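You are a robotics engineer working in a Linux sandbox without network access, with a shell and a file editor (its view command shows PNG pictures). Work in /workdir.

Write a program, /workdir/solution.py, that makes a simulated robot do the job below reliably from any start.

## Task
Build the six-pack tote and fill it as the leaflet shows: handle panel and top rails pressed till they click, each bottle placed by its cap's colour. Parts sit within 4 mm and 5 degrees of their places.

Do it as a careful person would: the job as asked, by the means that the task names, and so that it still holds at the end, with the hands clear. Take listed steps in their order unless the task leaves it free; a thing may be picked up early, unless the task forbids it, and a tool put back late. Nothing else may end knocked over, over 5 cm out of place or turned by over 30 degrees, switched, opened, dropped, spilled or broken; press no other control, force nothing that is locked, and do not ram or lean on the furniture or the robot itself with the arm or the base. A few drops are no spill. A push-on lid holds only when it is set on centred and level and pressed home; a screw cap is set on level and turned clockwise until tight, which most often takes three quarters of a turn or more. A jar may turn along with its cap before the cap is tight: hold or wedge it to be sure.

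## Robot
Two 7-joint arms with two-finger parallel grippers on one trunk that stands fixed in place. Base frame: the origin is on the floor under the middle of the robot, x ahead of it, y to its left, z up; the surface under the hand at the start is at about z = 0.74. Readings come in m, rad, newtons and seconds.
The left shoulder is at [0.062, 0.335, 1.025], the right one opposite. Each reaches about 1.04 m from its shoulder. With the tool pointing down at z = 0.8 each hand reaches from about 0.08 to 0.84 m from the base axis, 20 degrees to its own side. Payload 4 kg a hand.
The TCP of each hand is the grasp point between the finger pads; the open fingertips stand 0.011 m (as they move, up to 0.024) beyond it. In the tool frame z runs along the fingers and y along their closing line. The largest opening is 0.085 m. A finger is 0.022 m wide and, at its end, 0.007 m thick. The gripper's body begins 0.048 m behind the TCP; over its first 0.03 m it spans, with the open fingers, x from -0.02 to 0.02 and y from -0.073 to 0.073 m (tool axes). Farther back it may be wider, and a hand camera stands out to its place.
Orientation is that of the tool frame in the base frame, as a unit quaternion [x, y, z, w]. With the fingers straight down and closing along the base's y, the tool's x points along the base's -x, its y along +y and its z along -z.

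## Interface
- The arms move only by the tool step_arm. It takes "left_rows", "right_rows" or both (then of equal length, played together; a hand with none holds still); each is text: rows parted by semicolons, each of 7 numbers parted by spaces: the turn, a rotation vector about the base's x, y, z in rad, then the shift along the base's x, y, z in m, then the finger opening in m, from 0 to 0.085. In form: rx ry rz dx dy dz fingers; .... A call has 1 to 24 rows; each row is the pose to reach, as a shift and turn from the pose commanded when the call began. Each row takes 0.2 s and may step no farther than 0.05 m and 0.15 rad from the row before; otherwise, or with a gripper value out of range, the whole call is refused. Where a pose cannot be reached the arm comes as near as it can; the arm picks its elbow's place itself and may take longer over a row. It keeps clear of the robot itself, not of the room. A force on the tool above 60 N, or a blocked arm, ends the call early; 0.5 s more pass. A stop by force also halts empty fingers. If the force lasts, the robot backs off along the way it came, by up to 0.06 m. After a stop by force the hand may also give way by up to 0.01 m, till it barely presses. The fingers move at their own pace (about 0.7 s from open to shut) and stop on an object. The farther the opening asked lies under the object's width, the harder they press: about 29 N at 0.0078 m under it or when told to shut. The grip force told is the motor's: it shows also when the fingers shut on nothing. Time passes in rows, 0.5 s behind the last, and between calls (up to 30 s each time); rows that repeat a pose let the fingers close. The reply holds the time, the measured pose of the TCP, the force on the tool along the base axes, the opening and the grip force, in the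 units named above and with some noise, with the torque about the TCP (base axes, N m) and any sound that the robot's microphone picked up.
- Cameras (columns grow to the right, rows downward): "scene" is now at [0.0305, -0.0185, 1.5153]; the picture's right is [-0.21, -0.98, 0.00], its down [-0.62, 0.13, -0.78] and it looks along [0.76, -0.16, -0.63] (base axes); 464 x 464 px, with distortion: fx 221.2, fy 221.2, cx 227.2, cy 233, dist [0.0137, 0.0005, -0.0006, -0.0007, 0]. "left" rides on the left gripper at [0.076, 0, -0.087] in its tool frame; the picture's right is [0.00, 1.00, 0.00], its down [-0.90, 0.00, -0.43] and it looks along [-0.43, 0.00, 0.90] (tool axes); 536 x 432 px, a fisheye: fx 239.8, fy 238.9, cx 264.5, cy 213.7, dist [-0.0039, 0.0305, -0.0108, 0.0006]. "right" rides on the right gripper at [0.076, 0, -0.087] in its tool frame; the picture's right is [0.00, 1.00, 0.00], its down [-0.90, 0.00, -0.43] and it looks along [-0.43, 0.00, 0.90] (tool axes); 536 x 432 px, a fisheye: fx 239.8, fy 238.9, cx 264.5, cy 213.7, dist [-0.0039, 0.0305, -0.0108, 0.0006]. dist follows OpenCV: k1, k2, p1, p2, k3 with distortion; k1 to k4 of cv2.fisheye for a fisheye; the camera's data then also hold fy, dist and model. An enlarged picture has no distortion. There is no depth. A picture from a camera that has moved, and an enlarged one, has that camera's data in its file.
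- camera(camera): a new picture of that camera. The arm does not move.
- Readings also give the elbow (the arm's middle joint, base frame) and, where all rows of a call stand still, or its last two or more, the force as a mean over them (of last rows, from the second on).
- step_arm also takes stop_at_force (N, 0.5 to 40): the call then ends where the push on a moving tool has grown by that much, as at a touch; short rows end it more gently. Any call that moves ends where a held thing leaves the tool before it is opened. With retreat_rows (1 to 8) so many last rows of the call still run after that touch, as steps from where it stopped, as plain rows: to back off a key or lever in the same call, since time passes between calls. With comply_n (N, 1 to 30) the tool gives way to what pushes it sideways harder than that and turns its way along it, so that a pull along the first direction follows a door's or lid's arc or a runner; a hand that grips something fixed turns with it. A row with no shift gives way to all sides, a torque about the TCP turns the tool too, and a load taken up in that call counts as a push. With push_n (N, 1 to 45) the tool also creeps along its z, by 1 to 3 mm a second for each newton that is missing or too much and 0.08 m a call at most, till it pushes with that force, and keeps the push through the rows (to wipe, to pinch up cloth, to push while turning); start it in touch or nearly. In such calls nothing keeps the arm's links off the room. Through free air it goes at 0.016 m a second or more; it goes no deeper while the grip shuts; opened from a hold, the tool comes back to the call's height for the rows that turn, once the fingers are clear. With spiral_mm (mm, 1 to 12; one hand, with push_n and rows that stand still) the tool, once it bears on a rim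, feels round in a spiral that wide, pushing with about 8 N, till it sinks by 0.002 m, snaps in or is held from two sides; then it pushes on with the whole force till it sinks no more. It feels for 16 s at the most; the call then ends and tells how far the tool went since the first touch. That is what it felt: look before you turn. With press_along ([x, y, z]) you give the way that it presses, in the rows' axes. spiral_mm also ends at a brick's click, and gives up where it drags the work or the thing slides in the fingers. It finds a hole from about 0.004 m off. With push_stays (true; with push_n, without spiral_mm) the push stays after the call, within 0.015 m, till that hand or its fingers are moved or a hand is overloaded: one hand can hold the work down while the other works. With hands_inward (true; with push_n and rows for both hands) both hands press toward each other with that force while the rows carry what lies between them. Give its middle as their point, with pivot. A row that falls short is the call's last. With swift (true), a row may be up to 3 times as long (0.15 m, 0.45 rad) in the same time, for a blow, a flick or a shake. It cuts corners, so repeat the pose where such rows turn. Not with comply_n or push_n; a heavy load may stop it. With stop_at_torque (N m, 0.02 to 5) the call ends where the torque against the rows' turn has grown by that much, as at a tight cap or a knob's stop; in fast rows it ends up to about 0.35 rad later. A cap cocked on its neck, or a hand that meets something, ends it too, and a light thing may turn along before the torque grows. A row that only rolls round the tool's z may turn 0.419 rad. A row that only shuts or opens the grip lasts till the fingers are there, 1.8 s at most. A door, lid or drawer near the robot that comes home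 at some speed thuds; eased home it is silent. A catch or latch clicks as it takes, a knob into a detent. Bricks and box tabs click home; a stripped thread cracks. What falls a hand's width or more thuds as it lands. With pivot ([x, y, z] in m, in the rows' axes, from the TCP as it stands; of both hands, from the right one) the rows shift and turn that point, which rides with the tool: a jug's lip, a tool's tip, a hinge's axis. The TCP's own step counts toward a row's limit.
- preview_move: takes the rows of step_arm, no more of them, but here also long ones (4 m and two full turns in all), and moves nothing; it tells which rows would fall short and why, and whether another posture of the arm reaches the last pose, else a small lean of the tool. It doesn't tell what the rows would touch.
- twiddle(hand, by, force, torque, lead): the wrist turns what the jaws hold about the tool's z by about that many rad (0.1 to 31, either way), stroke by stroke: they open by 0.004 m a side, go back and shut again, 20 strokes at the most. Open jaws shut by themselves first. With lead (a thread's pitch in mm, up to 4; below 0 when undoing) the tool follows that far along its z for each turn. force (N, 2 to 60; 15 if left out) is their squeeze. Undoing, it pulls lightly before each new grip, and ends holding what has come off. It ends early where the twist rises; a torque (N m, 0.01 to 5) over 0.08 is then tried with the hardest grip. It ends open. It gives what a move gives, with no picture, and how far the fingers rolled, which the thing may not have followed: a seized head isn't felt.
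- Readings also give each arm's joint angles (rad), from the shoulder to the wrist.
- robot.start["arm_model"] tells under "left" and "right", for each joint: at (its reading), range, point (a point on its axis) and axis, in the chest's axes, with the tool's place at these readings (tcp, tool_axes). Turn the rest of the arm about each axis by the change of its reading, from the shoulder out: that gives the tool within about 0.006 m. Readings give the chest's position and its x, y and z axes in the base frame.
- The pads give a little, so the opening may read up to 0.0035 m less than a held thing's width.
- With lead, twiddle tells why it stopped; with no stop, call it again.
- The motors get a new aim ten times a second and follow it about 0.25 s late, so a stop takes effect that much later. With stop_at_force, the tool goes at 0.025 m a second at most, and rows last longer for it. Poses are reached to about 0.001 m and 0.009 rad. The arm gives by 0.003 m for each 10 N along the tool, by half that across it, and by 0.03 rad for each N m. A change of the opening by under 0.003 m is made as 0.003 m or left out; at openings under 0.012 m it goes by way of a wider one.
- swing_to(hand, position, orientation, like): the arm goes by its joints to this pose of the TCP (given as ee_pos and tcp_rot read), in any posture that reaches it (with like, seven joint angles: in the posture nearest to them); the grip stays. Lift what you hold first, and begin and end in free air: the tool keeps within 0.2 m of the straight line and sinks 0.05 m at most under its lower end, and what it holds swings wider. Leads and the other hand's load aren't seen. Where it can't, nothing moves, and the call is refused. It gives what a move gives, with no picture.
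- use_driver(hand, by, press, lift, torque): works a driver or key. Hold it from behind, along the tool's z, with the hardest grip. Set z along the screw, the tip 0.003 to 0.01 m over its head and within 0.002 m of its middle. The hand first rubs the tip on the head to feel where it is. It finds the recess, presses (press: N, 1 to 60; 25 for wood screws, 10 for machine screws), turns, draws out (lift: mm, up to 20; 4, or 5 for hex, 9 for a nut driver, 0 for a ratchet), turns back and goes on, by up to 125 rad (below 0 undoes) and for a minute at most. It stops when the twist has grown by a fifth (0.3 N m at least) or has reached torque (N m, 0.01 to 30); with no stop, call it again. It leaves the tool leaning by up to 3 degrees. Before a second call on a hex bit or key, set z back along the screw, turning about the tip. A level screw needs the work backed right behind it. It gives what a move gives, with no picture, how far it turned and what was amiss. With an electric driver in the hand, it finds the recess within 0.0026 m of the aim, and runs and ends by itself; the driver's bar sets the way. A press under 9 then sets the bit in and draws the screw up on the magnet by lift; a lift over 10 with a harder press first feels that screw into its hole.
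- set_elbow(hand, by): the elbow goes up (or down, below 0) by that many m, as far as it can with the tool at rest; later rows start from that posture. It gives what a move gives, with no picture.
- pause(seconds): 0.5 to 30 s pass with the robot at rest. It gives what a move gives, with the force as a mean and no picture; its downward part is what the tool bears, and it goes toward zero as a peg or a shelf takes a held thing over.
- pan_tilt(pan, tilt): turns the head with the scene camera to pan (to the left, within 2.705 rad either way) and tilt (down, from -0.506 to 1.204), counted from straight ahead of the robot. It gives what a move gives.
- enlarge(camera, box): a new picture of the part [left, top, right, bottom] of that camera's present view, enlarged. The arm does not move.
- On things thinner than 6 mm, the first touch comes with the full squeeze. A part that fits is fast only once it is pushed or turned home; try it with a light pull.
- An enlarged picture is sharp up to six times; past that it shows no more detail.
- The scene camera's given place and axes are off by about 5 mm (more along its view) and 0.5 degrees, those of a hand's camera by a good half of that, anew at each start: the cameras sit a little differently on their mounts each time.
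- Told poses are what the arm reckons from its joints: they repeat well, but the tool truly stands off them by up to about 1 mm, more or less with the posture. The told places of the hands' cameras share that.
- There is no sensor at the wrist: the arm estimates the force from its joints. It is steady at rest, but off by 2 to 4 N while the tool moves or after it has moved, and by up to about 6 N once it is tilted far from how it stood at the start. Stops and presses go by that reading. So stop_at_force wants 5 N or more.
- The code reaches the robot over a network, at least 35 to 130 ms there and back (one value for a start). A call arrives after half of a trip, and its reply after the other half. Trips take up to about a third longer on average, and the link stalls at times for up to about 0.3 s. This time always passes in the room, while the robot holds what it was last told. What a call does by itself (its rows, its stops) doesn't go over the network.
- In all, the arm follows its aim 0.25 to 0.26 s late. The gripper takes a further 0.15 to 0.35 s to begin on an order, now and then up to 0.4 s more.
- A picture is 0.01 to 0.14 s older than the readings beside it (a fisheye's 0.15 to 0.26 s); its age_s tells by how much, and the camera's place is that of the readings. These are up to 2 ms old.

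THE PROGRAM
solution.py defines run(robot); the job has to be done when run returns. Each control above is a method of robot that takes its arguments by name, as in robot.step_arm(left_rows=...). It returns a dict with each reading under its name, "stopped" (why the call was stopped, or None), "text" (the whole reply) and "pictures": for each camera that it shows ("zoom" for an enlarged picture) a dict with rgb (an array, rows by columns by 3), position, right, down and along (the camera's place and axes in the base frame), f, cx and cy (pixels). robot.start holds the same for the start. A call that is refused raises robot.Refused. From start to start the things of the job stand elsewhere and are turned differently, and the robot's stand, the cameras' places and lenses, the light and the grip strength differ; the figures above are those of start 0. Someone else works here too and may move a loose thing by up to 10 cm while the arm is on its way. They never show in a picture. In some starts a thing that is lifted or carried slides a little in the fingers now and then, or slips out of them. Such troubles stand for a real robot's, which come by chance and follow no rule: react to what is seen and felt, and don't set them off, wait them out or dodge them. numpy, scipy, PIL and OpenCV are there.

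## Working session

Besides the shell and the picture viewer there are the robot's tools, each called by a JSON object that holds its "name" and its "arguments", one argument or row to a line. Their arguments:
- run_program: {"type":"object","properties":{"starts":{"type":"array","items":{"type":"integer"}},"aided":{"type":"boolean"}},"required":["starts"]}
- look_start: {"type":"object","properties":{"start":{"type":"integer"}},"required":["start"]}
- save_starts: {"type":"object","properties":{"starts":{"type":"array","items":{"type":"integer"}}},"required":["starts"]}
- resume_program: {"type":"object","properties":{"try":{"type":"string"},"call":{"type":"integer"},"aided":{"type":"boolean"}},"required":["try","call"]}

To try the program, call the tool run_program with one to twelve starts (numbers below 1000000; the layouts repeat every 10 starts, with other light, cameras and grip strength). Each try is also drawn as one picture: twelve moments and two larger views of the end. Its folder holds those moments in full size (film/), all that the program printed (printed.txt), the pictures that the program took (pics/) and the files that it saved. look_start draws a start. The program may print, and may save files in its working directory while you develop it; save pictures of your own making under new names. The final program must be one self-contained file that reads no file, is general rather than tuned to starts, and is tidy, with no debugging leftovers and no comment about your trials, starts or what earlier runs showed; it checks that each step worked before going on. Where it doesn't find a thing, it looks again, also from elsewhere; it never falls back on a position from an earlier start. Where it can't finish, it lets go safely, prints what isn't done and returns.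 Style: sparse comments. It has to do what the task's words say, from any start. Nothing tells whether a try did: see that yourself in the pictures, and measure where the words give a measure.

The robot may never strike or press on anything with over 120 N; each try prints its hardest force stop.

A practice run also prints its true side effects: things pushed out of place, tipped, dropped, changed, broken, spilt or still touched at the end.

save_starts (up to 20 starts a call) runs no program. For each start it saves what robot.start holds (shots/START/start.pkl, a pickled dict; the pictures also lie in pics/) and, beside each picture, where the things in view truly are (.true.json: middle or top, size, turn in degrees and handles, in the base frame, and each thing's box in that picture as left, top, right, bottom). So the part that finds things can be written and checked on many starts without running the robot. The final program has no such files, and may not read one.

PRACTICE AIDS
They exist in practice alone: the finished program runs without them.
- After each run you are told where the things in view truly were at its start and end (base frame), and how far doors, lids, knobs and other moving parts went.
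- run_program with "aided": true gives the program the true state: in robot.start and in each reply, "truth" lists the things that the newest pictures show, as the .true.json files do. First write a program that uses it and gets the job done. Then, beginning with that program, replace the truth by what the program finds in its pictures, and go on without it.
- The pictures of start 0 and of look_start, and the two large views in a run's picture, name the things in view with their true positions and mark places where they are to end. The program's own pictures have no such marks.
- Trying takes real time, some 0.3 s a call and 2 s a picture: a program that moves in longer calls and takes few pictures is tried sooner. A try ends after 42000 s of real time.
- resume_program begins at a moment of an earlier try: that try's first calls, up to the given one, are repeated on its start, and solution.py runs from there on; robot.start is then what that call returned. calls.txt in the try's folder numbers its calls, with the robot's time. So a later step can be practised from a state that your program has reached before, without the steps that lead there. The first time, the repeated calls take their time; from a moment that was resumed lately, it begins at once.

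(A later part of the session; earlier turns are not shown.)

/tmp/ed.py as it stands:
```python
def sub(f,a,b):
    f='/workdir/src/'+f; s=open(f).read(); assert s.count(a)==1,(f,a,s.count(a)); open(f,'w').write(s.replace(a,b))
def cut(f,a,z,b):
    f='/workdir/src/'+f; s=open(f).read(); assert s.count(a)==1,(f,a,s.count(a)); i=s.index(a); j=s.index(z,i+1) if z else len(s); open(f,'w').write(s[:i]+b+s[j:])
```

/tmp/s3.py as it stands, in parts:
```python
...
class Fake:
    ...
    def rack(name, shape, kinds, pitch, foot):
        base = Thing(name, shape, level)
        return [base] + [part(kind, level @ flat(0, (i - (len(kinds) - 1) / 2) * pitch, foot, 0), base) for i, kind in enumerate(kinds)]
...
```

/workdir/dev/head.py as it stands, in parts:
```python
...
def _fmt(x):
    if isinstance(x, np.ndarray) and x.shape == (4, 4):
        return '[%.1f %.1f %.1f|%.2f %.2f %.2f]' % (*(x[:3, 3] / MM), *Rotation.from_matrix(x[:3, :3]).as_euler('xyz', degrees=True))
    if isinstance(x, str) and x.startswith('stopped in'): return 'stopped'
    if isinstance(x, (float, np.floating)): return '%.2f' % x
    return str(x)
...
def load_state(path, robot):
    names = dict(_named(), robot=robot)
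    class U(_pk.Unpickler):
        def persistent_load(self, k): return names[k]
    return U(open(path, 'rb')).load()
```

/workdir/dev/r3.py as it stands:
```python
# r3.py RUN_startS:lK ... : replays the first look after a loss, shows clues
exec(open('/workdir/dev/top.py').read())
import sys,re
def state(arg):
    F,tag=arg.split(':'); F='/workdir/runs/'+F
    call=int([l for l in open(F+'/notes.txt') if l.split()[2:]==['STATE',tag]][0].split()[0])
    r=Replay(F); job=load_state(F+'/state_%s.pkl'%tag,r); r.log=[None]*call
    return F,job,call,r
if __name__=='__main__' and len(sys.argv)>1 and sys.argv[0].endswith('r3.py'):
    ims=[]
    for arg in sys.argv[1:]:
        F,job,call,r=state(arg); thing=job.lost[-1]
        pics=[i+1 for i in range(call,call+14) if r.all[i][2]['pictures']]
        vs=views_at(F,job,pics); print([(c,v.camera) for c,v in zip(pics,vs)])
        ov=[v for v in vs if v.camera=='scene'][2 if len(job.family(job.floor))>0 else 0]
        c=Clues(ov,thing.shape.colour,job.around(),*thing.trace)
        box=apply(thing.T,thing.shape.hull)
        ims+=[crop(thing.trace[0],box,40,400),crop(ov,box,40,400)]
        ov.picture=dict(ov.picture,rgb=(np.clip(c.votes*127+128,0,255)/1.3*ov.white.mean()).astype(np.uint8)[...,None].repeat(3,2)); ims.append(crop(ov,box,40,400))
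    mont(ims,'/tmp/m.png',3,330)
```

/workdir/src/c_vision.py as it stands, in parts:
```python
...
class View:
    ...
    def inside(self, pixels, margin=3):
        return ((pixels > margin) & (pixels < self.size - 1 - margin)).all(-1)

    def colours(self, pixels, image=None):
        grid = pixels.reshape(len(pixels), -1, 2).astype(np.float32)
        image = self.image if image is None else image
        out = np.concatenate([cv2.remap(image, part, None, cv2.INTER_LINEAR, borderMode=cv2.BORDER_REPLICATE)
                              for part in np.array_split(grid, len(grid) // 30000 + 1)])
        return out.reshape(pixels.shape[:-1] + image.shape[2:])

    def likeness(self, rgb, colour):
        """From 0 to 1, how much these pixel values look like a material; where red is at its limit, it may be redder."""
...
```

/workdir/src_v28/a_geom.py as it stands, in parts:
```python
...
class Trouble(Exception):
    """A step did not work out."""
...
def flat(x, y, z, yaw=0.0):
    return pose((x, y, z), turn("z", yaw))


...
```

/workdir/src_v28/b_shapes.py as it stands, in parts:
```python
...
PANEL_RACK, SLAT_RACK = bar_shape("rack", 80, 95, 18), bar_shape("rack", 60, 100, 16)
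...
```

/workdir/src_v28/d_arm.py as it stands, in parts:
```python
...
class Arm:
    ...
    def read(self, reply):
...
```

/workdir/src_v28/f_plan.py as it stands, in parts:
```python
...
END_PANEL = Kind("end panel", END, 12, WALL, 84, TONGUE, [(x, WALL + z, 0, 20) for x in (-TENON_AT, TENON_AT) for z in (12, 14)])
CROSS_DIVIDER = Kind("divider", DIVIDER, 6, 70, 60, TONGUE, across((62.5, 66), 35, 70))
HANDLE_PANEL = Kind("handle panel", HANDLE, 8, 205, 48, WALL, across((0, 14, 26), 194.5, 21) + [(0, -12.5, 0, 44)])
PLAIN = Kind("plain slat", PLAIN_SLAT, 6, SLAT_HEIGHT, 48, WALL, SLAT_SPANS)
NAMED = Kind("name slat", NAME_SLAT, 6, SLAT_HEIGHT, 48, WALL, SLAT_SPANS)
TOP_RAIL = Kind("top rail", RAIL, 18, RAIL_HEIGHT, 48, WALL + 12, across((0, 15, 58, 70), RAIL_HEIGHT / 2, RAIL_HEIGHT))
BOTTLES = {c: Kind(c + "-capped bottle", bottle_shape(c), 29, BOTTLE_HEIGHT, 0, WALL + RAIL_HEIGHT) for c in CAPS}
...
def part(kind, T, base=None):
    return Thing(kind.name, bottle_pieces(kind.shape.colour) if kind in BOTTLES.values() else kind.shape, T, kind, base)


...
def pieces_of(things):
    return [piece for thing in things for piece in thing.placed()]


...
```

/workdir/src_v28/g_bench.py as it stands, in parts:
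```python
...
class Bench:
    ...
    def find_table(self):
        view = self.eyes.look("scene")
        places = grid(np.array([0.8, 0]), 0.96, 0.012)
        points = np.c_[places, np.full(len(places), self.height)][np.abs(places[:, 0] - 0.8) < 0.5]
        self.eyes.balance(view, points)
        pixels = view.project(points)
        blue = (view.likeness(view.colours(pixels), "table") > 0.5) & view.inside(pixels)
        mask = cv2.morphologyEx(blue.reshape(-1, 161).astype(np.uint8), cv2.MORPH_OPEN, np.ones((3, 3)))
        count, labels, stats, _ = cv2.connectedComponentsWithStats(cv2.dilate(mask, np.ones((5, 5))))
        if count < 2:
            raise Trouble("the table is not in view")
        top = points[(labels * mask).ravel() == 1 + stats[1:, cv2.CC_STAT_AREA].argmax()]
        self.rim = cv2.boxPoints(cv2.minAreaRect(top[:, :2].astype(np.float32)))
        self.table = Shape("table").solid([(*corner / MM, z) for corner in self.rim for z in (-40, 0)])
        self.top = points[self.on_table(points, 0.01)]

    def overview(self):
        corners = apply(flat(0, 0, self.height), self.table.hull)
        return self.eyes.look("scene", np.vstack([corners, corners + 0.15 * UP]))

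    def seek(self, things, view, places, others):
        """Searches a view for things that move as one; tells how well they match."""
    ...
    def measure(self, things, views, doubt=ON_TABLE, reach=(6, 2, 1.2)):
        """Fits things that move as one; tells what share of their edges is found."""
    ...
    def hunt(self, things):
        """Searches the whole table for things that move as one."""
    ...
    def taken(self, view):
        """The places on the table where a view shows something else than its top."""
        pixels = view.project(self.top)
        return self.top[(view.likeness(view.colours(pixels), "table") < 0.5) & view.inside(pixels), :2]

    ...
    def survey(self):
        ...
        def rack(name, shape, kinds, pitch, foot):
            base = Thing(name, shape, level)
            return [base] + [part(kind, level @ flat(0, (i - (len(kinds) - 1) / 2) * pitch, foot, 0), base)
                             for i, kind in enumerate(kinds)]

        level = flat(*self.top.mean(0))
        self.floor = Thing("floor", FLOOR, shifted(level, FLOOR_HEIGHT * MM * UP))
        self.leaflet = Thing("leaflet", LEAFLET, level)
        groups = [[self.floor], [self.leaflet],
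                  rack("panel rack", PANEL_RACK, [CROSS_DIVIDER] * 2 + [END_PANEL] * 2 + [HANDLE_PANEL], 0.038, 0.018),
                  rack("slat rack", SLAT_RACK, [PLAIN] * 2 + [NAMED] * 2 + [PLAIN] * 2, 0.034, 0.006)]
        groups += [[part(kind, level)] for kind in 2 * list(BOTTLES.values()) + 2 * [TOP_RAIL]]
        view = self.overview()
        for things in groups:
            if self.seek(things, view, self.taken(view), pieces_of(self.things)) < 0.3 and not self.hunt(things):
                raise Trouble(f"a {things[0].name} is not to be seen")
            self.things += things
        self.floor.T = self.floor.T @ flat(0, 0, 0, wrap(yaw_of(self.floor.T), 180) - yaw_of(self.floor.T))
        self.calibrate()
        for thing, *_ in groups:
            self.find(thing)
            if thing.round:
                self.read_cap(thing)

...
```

View /tmp/m.png

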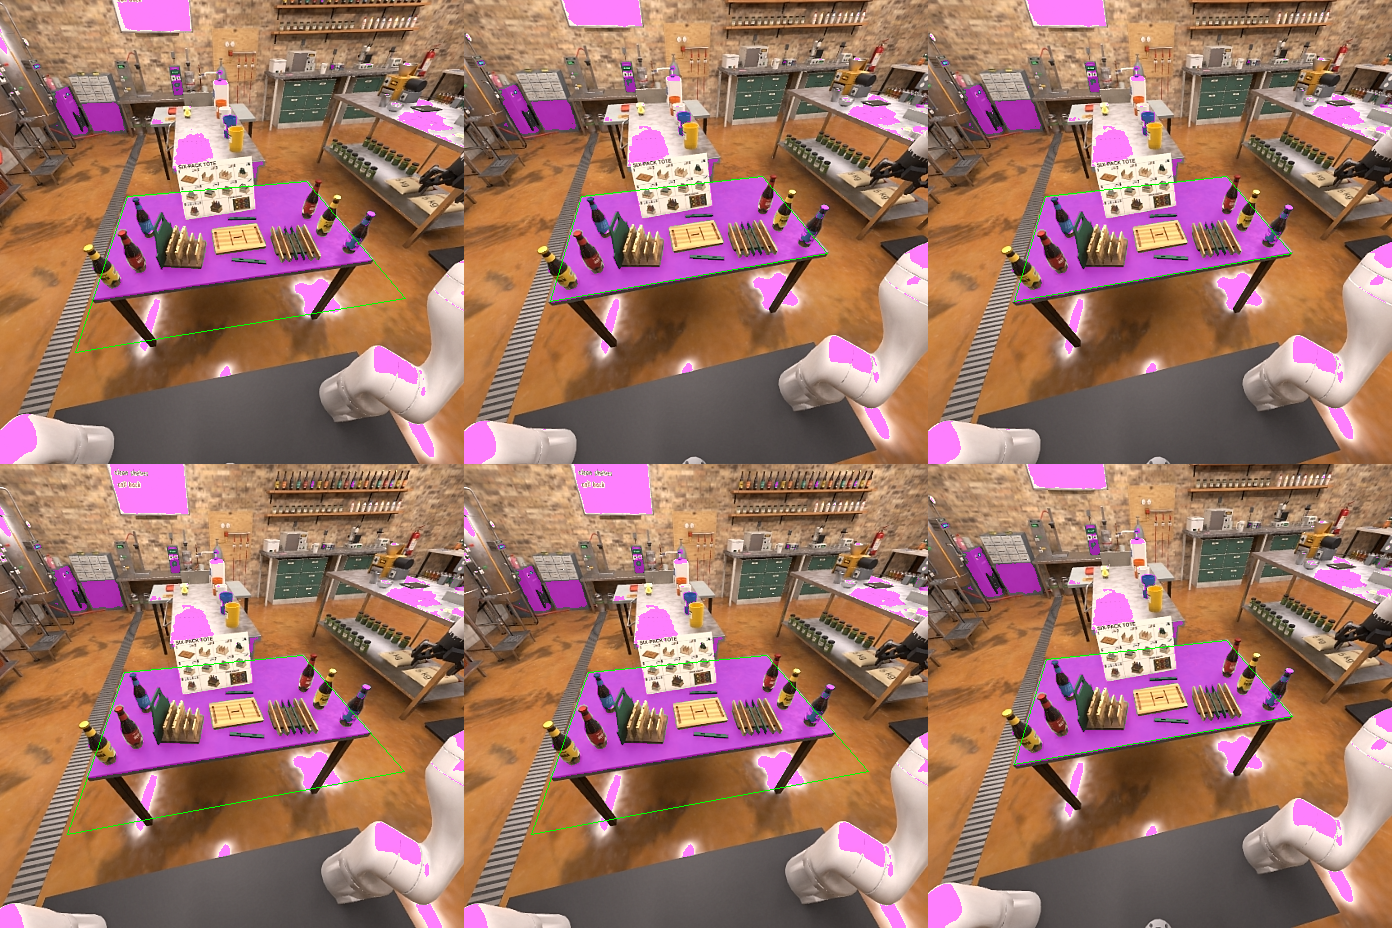

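```bash
cd /workdir; python3 - <<'E'
exec(open('/tmp/ed.py').read())
sub('g_bench.py','''        blue = (view.likeness(view.colours(pixels), "table") > 0.5) & view.inside(pixels)
''','''        rgb = view.colours(pixels)
        blue = (view.likeness(rgb, "table") > 0.5) & (rgb[:, 0] < 230) & view.inside(pixels)
''')
cut('g_bench.py','''        groups = [[self.floor], [self.leaflet],''','''        self.floor.T = self.floor.T @ flat(0, 0, 0, wrap''','''        groups = [rack("panel rack", PANEL_RACK, [CROSS_DIVIDER] * 2 + [END_PANEL] * 2 + [HANDLE_PANEL], 0.038, 0.018),
                  rack("slat rack", SLAT_RACK, [PLAIN] * 2 + [NAMED] * 2 + [PLAIN] * 2, 0.034, 0.006), [self.floor], [self.leaflet]]
        groups += [[part(kind, level)] for kind in 2 * list(BOTTLES.values()) + 2 * [TOP_RAIL]]
        view = self.overview()
        for things in groups:
            if self.seek(things, view, self.taken(view), pieces_of(self.things)) < 0.3 and not self.hunt(things):
                raise Trouble(f"a {things[0].name} is not to be seen")
            self.things += things
        for things in groups:
            if things[0] is not self.leaflet and self.measure(things, [view], reach=(12, 4, 1.5)) < 0.65 and not self.hunt(things):
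                raise Trouble(f"a {things[0].name} is not to be seen")
''')
E
(python3 /tmp/s3.py 1.2 [2,3,0,1] '[118,45,16,56,41,47,86,30,62,101,112,111,116,65,6,49,117,40,7,83]' > /tmp/o1.txt &) ; python3 /tmp/s3.py 0.75 [2,3,0,1] '[100,12,11,61,108,82,109,4,63,2,84,110,107,75,113,52,60,15,24,104]' > /tmp/o2.txt; sleep 8; cat /tmp/o1.txt /tmp/o2.txt
```

```text
118 g1.2 w1.79 err [ 9  7 12] col 91 58 82 68 73 71 61 71 67 51 83 80 | edge 95 34 80 80 92 91 93 91 86 88 94 91
45 g1.2 w1.56 err [8 9 6] col 96 64 79 73 73 68 57 70 53 52 72 59 | edge 99 79 82 83 91 87 86 82 88 78 92 74
16 g1.2 w1.52 err [7 8 6] col 94 56 74 69 72 68 57 60 66 53 76 62 | edge 99 76 81 80 92 90 84 88 89 87 91 86
56 g1.2 w1.51 err [13  8 17] col 90 60 80 73 73 72 54 65 73 53 88 82 | edge 99 75 80 76 92 89 87 87 93 85 88 94
41 g1.2 w1.50 err [7 7 8] col 95 66 78 74 75 64 54 62 54 51 74 62 | edge 99 83 83 87 90 88 89 83 86 75 91 74
47 g1.2 w1.44 err [4 3 4] col 95 59 76 64 78 69 58 73 64 52 82 75 | edge 99 83 86 85 94 90 91 92 90 84 92 95
86 g1.2 w1.42 err [16 16 17] col 92 60 81 71 71 73 55 67 70 52 87 83 | edge 99 71 82 82 89 91 82 87 90 86 90 90
30 g1.2 w1.41 err [ 9  7 12] col 94 62 79 74 69 67 62 66 54 59 82 77 | edge 99 84 84 81 90 92 88 95 86 86 92 93
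62 g1.2 w1.40 err [4 2 9] col 94 65 84 71 74 69 58 62 53 45 83 76 | edge 99 77 82 83 91 84 84 90 86 84 91 97
101 g1.2 w1.37 err [13 14 13] col 95 66 76 73 78 63 52 61 58 47 76 66 | edge 99 70 78 87 91 85 85 79 88 71 93 87
112 g1.2 w1.36 err [6 3 8] col 96 64 80 70 72 63 56 60 50 42 79 70 | edge 99 97 81 85 91 83 82 83 84 87 95 92
111 g1.2 w1.36 err [12 10 11] col 94 66 80 73 73 67 55 65 60 50 81 76 | edge 99 84 84 85 91 89 90 90 91 81 88 88
116 g1.2 w1.35 err [7 4 9] col 92 60 80 71 71 76 55 66 71 52 83 76 | edge 99 83 83 83 92 93 80 87 90 86 91 92
65 g1.2 w1.34 err [10  9 10] col 94 65 83 74 74 70 61 72 58 49 84 77 | edge 99 76 84 83 95 90 82 86 86 79 93 89
6 g1.2 w1.34 err [ 8 10  6] col 94 61 79 73 72 76 54 64 71 54 86 78 | edge 99 92 82 83 90 93 82 88 85 83 88 90
49 g1.2 w1.33 err [20 20 21] col 95 61 82 75 76 70 54 66 64 44 78 67 | edge 99 45 83 80 89 82 86 83 88 83 91 82
117 g1.2 w1.33 err [10 10  9] col 94 61 79 67 76 70 58 72 63 56 87 78 | edge 99 77 86 81 95 88 86 91 88 85 90 88
40 g1.2 w1.30 err [6 4 8] col 96 62 80 72 65 64 62 61 55 57 79 75 | edge 99 85 84 80 83 91 83 93 87 86 91 87
7 g1.2 w1.31 err [5 4 7] col 96 59 79 71 80 74 63 72 69 57 82 80 | edge 99 79 89 86 92 87 91 91 91 86 91 97
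83 g1.2 w1.29 err [4 3 5] col 95 63 87 72 76 65 52 74 62 47 80 72 | edge 99 45 89 83 89 85 83 88 85 87 90 92
100 g0.8 w0.60 err [ 8  6 13] col 90 64 84 72 75 69 67 65 60 65 85 82 | edge 99 70 89 81 80 84 78 93 84 85 91 93
12 g0.8 w0.60 err [4 8 3] col 93 61 87 69 75 68 61 67 56 45 88 83 | edge 99 67 87 86 89 82 81 89 88 87 91 99
11 g0.8 w0.61 err [ 9  6 10] col 95 63 84 75 77 74 61 70 71 56 81 77 | edge 99 75 90 87 91 93 92 89 95 77 95 95
61 g0.8 w0.63 err [16  9 19] col 89 65 86 71 76 73 60 67 63 53 86 82 | edge 99 74 83 88 89 89 88 88 94 78 94 99
108 g0.8 w0.65 err [4 4 5] col 94 65 87 75 74 70 64 72 65 53 83 75 | edge 99 65 83 82 81 84 89 82 83 73 96 90
82 g0.8 w0.66 err [5 7 3] col 96 67 86 74 69 67 62 61 50 47 81 69 | edge 99 81 83 86 88 82 81 82 82 84 90 90
109 g0.8 w0.66 err [ 9 11  9] col 92 63 87 77 75 73 63 71 69 48 84 77 | edge 99 76 89 84 87 82 86 88 87 92 91 92
4 g0.8 w0.67 err [10  4 13] col 96 61 86 72 71 72 63 65 39 53 82 74 | edge 99 99 89 82 86 86 92 83 85 80 91 89
63 g0.8 w0.67 err [6 6 6] col 94 66 88 71 78 60 50 74 60 46 83 74 | edge 99 85 85 84 88 78 76 79 84 81 91 84
2 g0.8 w0.67 err [6 6 6] col 96 63 85 69 72 63 57 61 52 45 87 79 | edge 99 97 83 88 89 83 84 84 87 85 89 91
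84 g0.8 w0.67 err [6 6 6] col 95 61 86 75 74 73 64 66 43 60 84 75 | edge 99 52 88 81 88 89 91 89 88 83 95 95
110 g0.8 w0.67 err [9 8 9] col 95 62 84 72 68 66 62 64 58 62 81 78 | edge 99 83 84 77 81 87 79 90 84 83 94 85
107 g0.8 w0.68 err [ 6  3 10] col 96 62 82 71 74 70 63 70 64 54 82 74 | edge 99 89 88 82 94 88 90 89 88 79 88 96
75 g0.8 w0.68 err [10 13  7] col 94 64 85 74 78 76 65 74 65 61 82 79 | edge 99 72 90 88 94 92 87 94 88 83 89 99
113 g0.8 w0.68 err [11 11 11] col 94 64 84 73 77 65 55 73 60 49 84 78 | edge 99 63 88 82 92 84 80 84 80 84 94 99
52 g0.8 w0.68 err [4 4 4] col 95 61 85 69 74 64 56 62 53 42 85 79 | edge 99 51 82 86 89 82 80 83 84 84 92 99
60 g0.8 w0.69 err [14  9 20] col 92 63 83 74 70 68 63 62 56 63 85 83 | edge 99 67 88 83 87 93 88 94 87 84 91 91
15 g0.8 w0.69 err [14 15 13] col 95 64 85 72 70 68 57 68 53 53 81 70 | edge 99 82 86 82 86 87 82 82 84 79 96 87
24 g0.8 w0.69 err [17 15 19] col 94 61 84 74 74 68 59 65 36 57 84 74 | edge 99 85 84 79 80 84 87 80 82 79 94 90
104 g0.8 w0.69 err [2 1 2] col 94 60 85 72 72 74 60 66 42 52 84 80 | edge 99 85 87 81 91 88 92 89 87 84 91 97
```

```bash
cd /workdir; awk '$1>540 && $1<640' runs/030_start110/notes.txt | cut -c1-230; cat /tmp/j.py; cat > /tmp/s5.py <<'E'
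exec(open('/workdir/dev/r3.py').read())
for F in sorted(glob.glob('/workdir/runs/0[23][059]_start*/state_0.pkl'),key=lambda f:(f.split('/')[3][-1],f)):
    try: job=load_state(F,None)
    except Exception as e: print(F,e); continue
    print(F.split('/')[3],_fmt(job.leaflet.T))
E
python3 /tmp/s5.py
```

```text
 546  841 thread [-1.72  0.31 -4.84 -0.16 -0.14  0.05]
 549  841 sight 0.86 1212 0.90 178 [-0.72  0.28  0.07 -0.01 -0.04 -0.08] [ 0.11 -0.1  -0.71  0.15 -0.05  0.05]
 550  845 down [ 0.01  0.91 -0.68  0.57 -0.01  0.09] [2.3 0.7 1.3]
 553  845 sight 0.85 970 0.87 151 [ 0.85 -0.5  -0.04  0.03 -0.01  0.13] [ 0.    0.02  0.81  0.1  -0.24 -0.03]
 553  845 seat 0.77 0.77
 558  848 sight 0.87 1151 0.91 228 [ 0.04  0.31  0.01 -0.01  0.02 -0.04] [-0.    0.05 -0.41  1.21  0.41  0.04]
 558  848 CHECK name slat [-0.2   0.25 -0.26  1.91 -0.03 -0.  ]
 558  848 STATE 9
 563  860 PLAN plain slat right 1.10 [730.8 -545.1 783.0|179.84 -49.94 4.07] [687.8 -214.7 857.3|179.92 -50.15 87.09]
 573  886 STATE e1
 573  886 AGAIN the right arm has flipped over
 574  886 PLAN plain slat right 0.99 [722.8 -545.6 783.1|179.84 -49.94 4.07] [687.4 -222.6 857.3|179.92 -50.15 87.09]
 583  912 STATE e2
 583  912 AGAIN the right arm has flipped over
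 584  912 PLAN plain slat right 0.99 [714.8 -546.2 783.1|179.84 -49.94 4.07] [687.0 -230.6 857.3|179.92 -50.15 87.09]
 598  949 STATE e3
 598  949 AGAIN the right arm has flipped over
 599  949 PLAN plain slat right 1.37 [744.4 -510.0 784.3|179.90 -6.94 3.97] [688.7 -198.7 858.6|179.95 -7.15 87.04]
 605  957 approach plain slat 0.96 0.99 [-0.77 -0.49 -0.17  0.25 -0.01 -0.  ]
 608  962 took 6.00 35.70 [-1.1   0.5  -0.02  0.03 -0.29 -0.27]
 614  972 watch [712.4 -16.9 902.4|-180.00 -65.00 -100.00]
 620  980 sight 0.87 1593 0.81 180 [-0.29  0.5   0.01 -0.01 -0.01  0.04] [ 0.61 -0.17  0.09  0.21  0.31  0.16]
 620  980 room 4.33 0.00
 625  984 sight 0.88 1768 0.93 174 [-0.29  0.46 -0.07 -0.01 -0.01  0.01] [-0.47 -0.14  0.57  0.04 -0.08  0.02]
 629  996 thread [-0.71 -0.   -5.2   0.06  0.23  0.06]
 632  996 sight 0.85 1509 0.95 126 [ 0.13  0.18  0.02 -0.   -0.   -0.01] [ 0.05  0.09 -0.65  0.04 -0.03 -0.16]
 633  999 down [-0.03  0.29 -0.19  0.05 -0.21 -0.26] [-1.1 -0.5  0.4]
 636  999 sight 0.84 1433 0.98 118 [-0.04 -0.13 -0.05 -0.02 -0.01 -0.03] [-0.69 -0.16 -0.32  0.17 -0.19  0.08]
 636  999 seat 1.11 0.21
exec(open('/workdir/dev/rep.py').read())
def joints(run,h,a,b):
    r=Replay('/workdir/runs/'+run); arm=Arm(r,h)
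    for i in range(a,b):
        n,k,rep=r.all[i-1]
        if h+'_ee_pos' in rep and (h+'_rows' in k or k.get('hand')==h):
            arm.read(rep); d,e,q=arm.posture(arm.T)
            print(i,n[:5],show(arm.T),'q',np.round(arm.q,2),'model',np.round(q,2),'d %.3f de %.3f sl %.3f'%(d,np.linalg.norm(e-arm.elbow),arm.slack(arm.T)),'sw',arm.swivel(arm.T))
    return r
if __name__=='__main__':
    r=joints(sys.argv[1],sys.argv[2],int(sys.argv[3]),int(sys.argv[4]))
    if len(sys.argv)>5: print(np.round(r.start['arm_model'][sys.argv[2]]['range'],2).tolist())
020_start40 [1016.7 -148.1 739.4|-0.01 0.01 0.38]
025_start30 [1029.6 -156.8 740.8|0.18 -0.16 0.55]
030_start110 [1016.5 -149.7 739.3|-0.01 0.02 0.15]
020_start41 [969.6 -71.9 739.6|-0.03 0.00 -9.97]
025_start71 [983.6 -71.3 740.4|-0.30 -0.15 -10.67]
030_start111 [968.0 -76.6 739.6|-0.00 0.01 -10.21]
020_start42 [979.8 -67.7 740.9|-0.18 -0.09 6.00]
025_start32 [979.9 -68.3 741.6|-0.18 -0.11 5.91]
025_start82 [985.0 -66.8 739.9|-0.02 0.02 7.22]
030_start112 [979.3 -69.3 740.7|-0.16 -0.07 5.64]
020_start43 [984.9 -71.3 739.1|-0.01 -0.01 -9.86]
025_start83 [981.3 -77.2 739.9|-0.00 0.01 -10.17]
030_start113 [984.7 -72.5 739.4|-0.02 0.03 -10.00]
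020_start44 [1002.4 -61.1 739.6|-0.03 0.01 1.56]
025_start84 [1003.4 -60.6 739.5|-0.04 0.02 1.50]
029_start104 [1004.2 -61.7 740.3|-0.02 0.01 1.36]
030_start114 [1002.3 -60.7 740.2|-0.02 0.01 1.52]
020_start45 [996.5 -118.1 739.9|-0.02 0.01 -3.04]
025_start85 [988.1 -119.8 742.4|-0.08 -0.22 -3.27]
030_start115 [996.6 -120.1 739.8|-0.02 0.01 -2.99]
020_start46 [964.7 -30.5 740.4|0.00 -0.05 -1.33]
025_start86 [989.3 -28.1 740.3|0.02 -0.10 -1.43]
029_start106 [972.4 -30.1 742.7|0.03 -0.32 -1.36]
030_start116 [976.1 -33.0 740.5|-0.00 0.02 -1.14]
020_start47 [1011.5 -166.7 740.0|-0.02 0.01 1.04]
025_start77 [1011.0 -167.5 739.9|-0.02 0.01 1.41]
030_start117 [1024.6 -175.2 740.6|0.17 -0.22 1.65]
020_start48 [946.5 -113.0 739.1|-0.02 0.01 3.93]
025_start38 [939.5 -115.2 741.1|-0.17 -0.15 2.90]
025_start88 [940.5 -113.9 740.4|-0.13 -0.09 3.60]
020_start49 [990.4 -37.0 740.3|-0.03 0.01 0.15]
025_start79 [987.8 -38.2 739.8|-0.03 -0.04 -0.23]
030_start119 [988.7 -37.3 739.3|-0.02 0.01 0.14]
```

```bash
cd /workdir; python3 /tmp/j.py 030_start110 right 559 606 | cut -c1-230; grep -l "flipped over" runs/02[0-9]*/notes.txt runs/030*/notes.txt | xargs grep -c "flipped over"
```

```text
562 step_ [469.9 -770.2 1120.0] rpy [179.81 -17.66 -41.57] q [-0.56  0.5   0.52  1.05 -0.32  1.35  0.29] model [-0.83  0.48 -0.    1.04 -0.03  1.32  0.1 ] d 0.640 de 0.052 sl 0.085 sw 0
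564 step_ [469.9 -769.4 1120.5] rpy [179.78 -17.71 -42.08] q [-0.56  0.5   0.52  1.06 -0.32  1.35  0.28] model [-0.82  0.48 -0.    1.04 -0.02  1.31  0.09] d 0.640 de 0.052 sl 0.085 sw 0
565 step_ [730.4 -544.3 948.7] rpy [179.07 -49.67   4.47] q [-0.79  0.72 -0.49  1.63 -0.91  0.15  1.46] model [-0.47  0.66  0.    1.64 -1.45  0.4   1.82] d 0.508 de 0.088 sl 0.015 sw 0
566 set_e [730.4 -544.6 948.6] rpy [179.29 -49.83   4.25] q [-0.73  0.7  -0.39  1.64 -1.14  0.21  1.65] model [-0.47  0.66 -0.    1.64 -1.46  0.4   1.83] d 0.508 de 0.069 sl 0.015 sw 0
567 step_ [730.7 -545.2 829.2] rpy [179.29 -49.83   4.25] q [-1.02  1.15 -0.96  1.68 -0.9  -0.27  1.84] model [-0.47  0.88  0.    1.7  -2.06  0.46  2.48] d 0.493 de 0.219 sl 0.023 sw 0
568 set_e [730.7 -544.9 828.5] rpy [179.29 -49.83   4.25] q [-0.7   0.92 -0.34  1.69  0.91 -0.27 -0.31] model [-0.47  0.88 -0.    1.7  -2.07  0.46  2.49] d 0.493 de 0.076 sl 0.023 sw 0
569 step_ [731.0 -545.1 947.2] rpy [179.81 -49.43   4.25] q [-1.01  0.87 -0.92  1.61  1.04  0.2  -0.3 ] model [-0.48  0.66  0.    1.63 -1.42  0.41  1.79] d 0.511 de 0.174 sl 0.017 sw 0
570 set_e [730.8 -544.1 947.0] rpy [179.81 -49.43   4.25] q [-0.75  0.71 -0.42  1.62 -1.04  0.2   1.56] model [-0.48  0.66  0.    1.63 -1.43  0.41  1.79] d 0.510 de 0.074 sl 0.016 sw 0
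571 step_ [469.7 -769.1 1119.8] rpy [179.97 -17.63 -41.85] q [-0.51  0.51  0.63  1.06 -0.39  1.36  0.32] model [-0.83  0.48  0.    1.04 -0.03  1.31  0.1 ] d 0.640 de 0.065 sl 0.085 sw 0
572 set_e [470.0 -769.9 1120.1] rpy [-179.99  -17.73  -41.86] q [-0.6   0.49  0.44  1.05 -0.28  1.34  0.26] model [-0.83  0.48  0.    1.04 -0.03  1.31  0.1 ] d 0.640 de 0.044 sl 0.085 sw 0
573 step_ [470.0 -769.7 1119.9] rpy [179.97 -17.63 -41.85] q [-0.6   0.49  0.44  1.05 -0.28  1.34  0.26] model [-0.83  0.48  0.    1.04 -0.03  1.32  0.1 ] d 0.640 de 0.044 sl 0.085 sw 0
575 step_ [470.0 -769.7 1119.9] rpy [179.83 -17.55 -41.94] q [-0.6   0.49  0.44  1.05 -0.28  1.34  0.26] model [-0.82  0.48 -0.    1.04 -0.03  1.32  0.09] d 0.641 de 0.044 sl 0.084 sw 0
576 step_ [722.8 -545.0 947.8] rpy [179.46 -49.68   4.16] q [-0.85  0.73 -0.57  1.65 -0.74  0.12  1.33] model [-0.48  0.65  0.    1.66 -1.48  0.41  1.85] d 0.502 de 0.103 sl 0.016 sw 0
577 set_e [722.8 -545.0 948.1] rpy [179.55 -49.68   4.25] q [-0.68  0.67 -0.29  1.66 -1.3   0.26  1.78] model [-0.48  0.65 -0.    1.66 -1.47  0.41  1.84] d 0.503 de 0.052 sl 0.017 sw 0
578 step_ [723.1 -545.1 827.7] rpy [179.25 -49.57   4.64] q [-1.06  1.19 -1.03  1.7  -0.97 -0.32  1.97] model [-0.48  0.87 -0.    1.72 -2.06  0.47  2.5 ] d 0.488 de 0.240 sl 0.025 sw 0
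579 set_e [722.9 -544.1 827.7] rpy [179.33 -49.57   4.73] q [-0.75  0.92 -0.41  1.71  0.83 -0.24 -0.19] model [-0.48  0.87  0.    1.72 -2.06  0.47  2.5 ] d 0.488 de 0.091 sl 0.025 sw 0
580 step_ [722.1 -544.7 948.0] rpy [179.25 -49.57   4.64] q [-1.    0.83 -0.86  1.64  0.91  0.15 -0.2 ] model [-0.48  0.65 -0.    1.66 -1.47  0.41  1.84] d 0.502 de 0.160 sl 0.016 sw 0
581 set_e [722.2 -544.6 947.8] rpy [179.33 -49.57   4.73] q [-0.81  0.71 -0.51  1.65 -0.96  0.16  1.52] model [-0.48  0.65 -0.    1.66 -1.46  0.41  1.84] d 0.503 de 0.089 sl 0.017 sw 0
582 step_ [470.5 -769.0 1119.8] rpy [179.87 -17.66 -41.95] q [-0.53  0.5   0.58  1.06 -0.36  1.36  0.31] model [-0.82  0.48  0.    1.04 -0.03  1.31  0.09] d 0.640 de 0.060 sl 0.085 sw 0
583 step_ [470.4 -769.1 1119.8] rpy [179.87 -17.66 -41.95] q [-0.53  0.5   0.58  1.06 -0.36  1.36  0.31] model [-0.82  0.48  0.    1.04 -0.03  1.31  0.09] d 0.640 de 0.060 sl 0.085 sw 0
585 step_ [470.4 -769.1 1119.8] rpy [179.87 -17.66 -41.95] q [-0.53  0.5   0.58  1.06 -0.36  1.36  0.31] model [-0.82  0.48  0.    1.04 -0.03  1.31  0.09] d 0.640 de 0.060 sl 0.085 sw 0
586 step_ [672.6 -657.6 1013.5] rpy [179.63 -33.5  -18.76] q [-0.35  0.59  0.33  1.34 -0.49  0.71  0.54] model [-0.53  0.58  0.    1.33 -0.17  0.66  0.31] d 0.583 de 0.042 sl 0.054 sw 0
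587 step_ [715.2 -546.1 908.0] rpy [179.62 -49.69   4.09] q [-0.94  0.84 -0.71  1.7  -0.81 -0.01  1.5 ] model [-0.49  0.71 -0.    1.71 -1.72  0.42  2.12] d 0.488 de 0.139 sl 0.018 sw 0
588 set_e [715.2 -546.1 908.1] rpy [179.62 -49.69   4.09] q [-0.94  0.84 -0.71  1.7  -0.81 -0.01  1.5 ] model [-0.49  0.71 -0.    1.71 -1.72  0.42  2.12] d 0.488 de 0.139 sl 0.018 sw 0
589 step_ [714.5 -546.5 828.1] rpy [179.78 -49.69   4.02] q [-1.02  1.1  -0.88  1.73 -0.68 -0.23  1.58] model [-0.49  0.86 -0.    1.74 -2.08  0.48  2.52] d 0.481 de 0.203 sl 0.027 sw 0
590 set_e [714.6 -546.3 828.4] rpy [179.62 -49.69   4.09] q [-0.6   0.87 -0.14  1.74  1.03 -0.41 -0.52] model [-0.49  0.86 -0.    1.74 -2.08  0.48  2.52] d 0.480 de 0.033 sl 0.027 sw 0
591 step_ [714.7 -547.0 908.3] rpy [179.63 -49.58   4.09] q [-0.71  0.74 -0.32  1.71  1.48 -0.24 -0.96] model [-0.49  0.71 -0.    1.71 -1.71  0.42  2.11] d 0.488 de 0.062 sl 0.018 sw 0
592 set_e [714.6 -546.5 908.0] rpy [179.78 -49.69   4.02] q [-0.59  0.71 -0.13  1.72  1.45 -0.36 -0.99] model [-0.49  0.71  0.    1.72 -1.72  0.42  2.12] d 0.488 de 0.026 sl 0.018 sw 0
593 step_ [672.3 -657.4 1013.4] rpy [179.67 -33.87 -18.67] q [-0.08  0.67  0.84  1.36  2.22 -0.87 -2.33] model [-0.53  0.58  0.    1.34 -0.18  0.65  0.32] d 0.581 de 0.118 sl 0.052 sw 0
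594 set_e [672.9 -657.6 1014.0] rpy [179.76 -33.85 -18.57] q [-0.38  0.58  0.27  1.35  2.7  -0.69 -2.63] model [-0.53  0.58 -0.    1.33 -0.18  0.65  0.32] d 0.582 de 0.034 sl 0.053 sw 0
595 step_ [469.5 -769.7 1119.9] rpy [-179.84  -17.69  -42.14] q [-0.41  0.55  0.85  1.06  2.62 -1.4  -2.74] model [-0.83  0.48 -0.    1.04 -0.03  1.31  0.1 ] d 0.640 de 0.091 sl 0.085 sw 0
596 set_e [469.7 -769.3 1119.7] rpy [-179.86  -17.7   -42.03] q [-0.67  0.48  0.32  1.05  2.93 -1.33 -2.92] model [-0.83  0.48 -0.    1.05 -0.03  1.31  0.1 ] d 0.640 de 0.030 sl 0.085 sw 0
597 step_ [469.9 -769.2 1119.6] rpy [-179.86  -17.7   -42.03] q [-0.67  0.48  0.32  1.05  2.93 -1.33 -2.92] model [-0.83  0.48 -0.    1.05 -0.03  1.31  0.1 ] d 0.640 de 0.030 sl 0.085 sw 0
598 swing [471.0 -769.7 1119.6] rpy [179.94 -18.04 -42.26] q [-0.84  0.48 -0.01  1.05 -0.02  1.31  0.1 ] model [-0.82  0.47 -0.    1.05 -0.03  1.3   0.09] d 0.639 de 0.004 sl 0.086 sw 0
600 step_ [470.8 -769.7 1119.5] rpy [179.94 -18.04 -42.26] q [-0.84  0.48 -0.01  1.05 -0.02  1.31  0.1 ] model [-0.82  0.47  0.    1.05 -0.03  1.3   0.09] d 0.638 de 0.004 sl 0.087 sw 0
601 step_ [526.4 -641.2 995.5] rpy [-179.9   -12.43  -18.99] q [-0.71  0.5  -0.13  1.4   0.    1.04  0.26] model [-0.61  0.49 -0.    1.4  -0.07  1.05  0.31] d 0.568 de 0.019 sl 0.112 sw 0
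602 step_ [743.6 -510.4 870.2] rpy [-179.91   -6.66    4.36] q [-0.33  1.05 -0.16  0.71  0.11  1.28  0.3 ] model [-0.27  1.06  0.    0.69 -0.04  1.29  0.36] d 0.693 de 0.023 sl 0.032 sw 0
603 step_ [743.6 -509.8 829.3] rpy [-179.91   -6.77    4.36] q [-0.33  1.09 -0.16  0.77  0.11  1.18  0.3 ] model [-0.27  1.09 -0.    0.76 -0.04  1.19  0.36] d 0.685 de 0.023 sl 0.040 sw 0
runs/025_start83/notes.txt:1
runs/030_start110/notes.txt:3
```

```bash
cd /workdir; cat /tmp/ord.py /tmp/b.py; grep -h "PLAN.*bottle" runs/030_start11[0-9]/notes.txt | awk '{print $4,$6,$7}' | paste - - - - - - | cut -c1-200
```

```text
import sys
order=eval(sys.argv[1]); seeds=range(int(sys.argv[2]),int(sys.argv[3]))
src=open('/workdir/dev/dry.py').read().split("if __name__")[0]
exec(src)
def go_(seed):
    job=layout(seed); del LOG[:]; RISK.clear()
    job.steps=WOODWORK+RAILS+[(BOTTLES[(CAPS*2)[i]],CELLS[i]) for i in order]
    job.floor.T=flat(.612,job.floor.T[1,3],job.floor.T[2,3],yaw_of(job.floor.T))
    for kind,seat in WOODWORK+RAILS:
        t=job.loose(kind)[0]; t.base,t.seat,t.fitted,t.T=job.floor,seat,True,job.floor.T@seat
    res='ok'
    try:
        while job.missing(): job.persist(job.fit_next)
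    except Exception as e: res='FAIL %r'%e
    R={k:np.array(v) for k,v in RISK.items()}
    P=[l.replace('[',' ').replace('|',' ').split() for l in LOG if l.startswith('PLAN')]
    print(seed,res,' '.join('%s%s%s:%s'%(w[1][0],w[3][0].upper(),'^' if float(w[7])>945 else '',w[4]) for w in P),'|',' '.join('%d/%d'%(100*v[:,1].max(),100*v[:,2].min()) for v in R.values()),'risk %.2f'%sum((v[:,0]*v[:,1]).sum() for v in R.values()),[l[:40] for l in LOG if l.split()[0] in ('AGAIN','REACH','BUMP','NOWATCH')][:3],flush=True)
for s in seeds: go_(s)
import sys
exec(open('/workdir/dev/dry.py').read().split("if __name__")[0])
def ready(seed,upto=13):
    job=layout(seed); del LOG[:]; RISK.clear()
    job.floor.T=flat(.612,job.floor.T[1,3],job.floor.T[2,3],yaw_of(job.floor.T))
    for kind,seat in job.steps[:upto]:
        t=job.loose(kind)[0]; t.base,t.seat,t.fitted,t.T=job.floor,seat,True,job.floor.T@seat
    return job
red-capped right 0.75	yellow-capped right -0.37	blue-capped right -0.19	red-capped left -0.54	yellow-capped left -0.61	blue-capped left 0.30
red-capped left 1.52	red-capped left 1.52	yellow-capped right -0.34	blue-capped right -0.15	red-capped right 0.79	yellow-capped left -0.75
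blue-capped left 0.33	red-capped left 0.27	yellow-capped right -0.38	blue-capped right -0.10	red-capped right 1.73	yellow-capped left -0.64
blue-capped left -0.54	red-capped left 0.85	yellow-capped right -0.35	blue-capped right -0.25	red-capped right -0.54	yellow-capped left -0.50
blue-capped left 0.19	red-capped left 1.10	yellow-capped right -0.30	blue-capped right -0.23	red-capped right 1.93	yellow-capped left -0.50
blue-capped left 0.33	red-capped left 0.57	yellow-capped right -0.37	blue-capped right -0.12	red-capped right -0.31	yellow-capped left -0.49
blue-capped left 0.16	red-capped left 0.59	yellow-capped right -0.36	blue-capped right -0.14	red-capped right 0.20	yellow-capped left -0.67
blue-capped left 0.59	red-capped left 0.86	yellow-capped right -0.38	blue-capped right -0.15	blue-capped right -0.11	red-capped right 1.42
yellow-capped left -0.63	blue-capped left -0.67	red-capped left 0.79	yellow-capped right -0.37	blue-capped right -0.12	red-capped right 2.43
yellow-capped left -0.57	blue-capped left 0.18				
```

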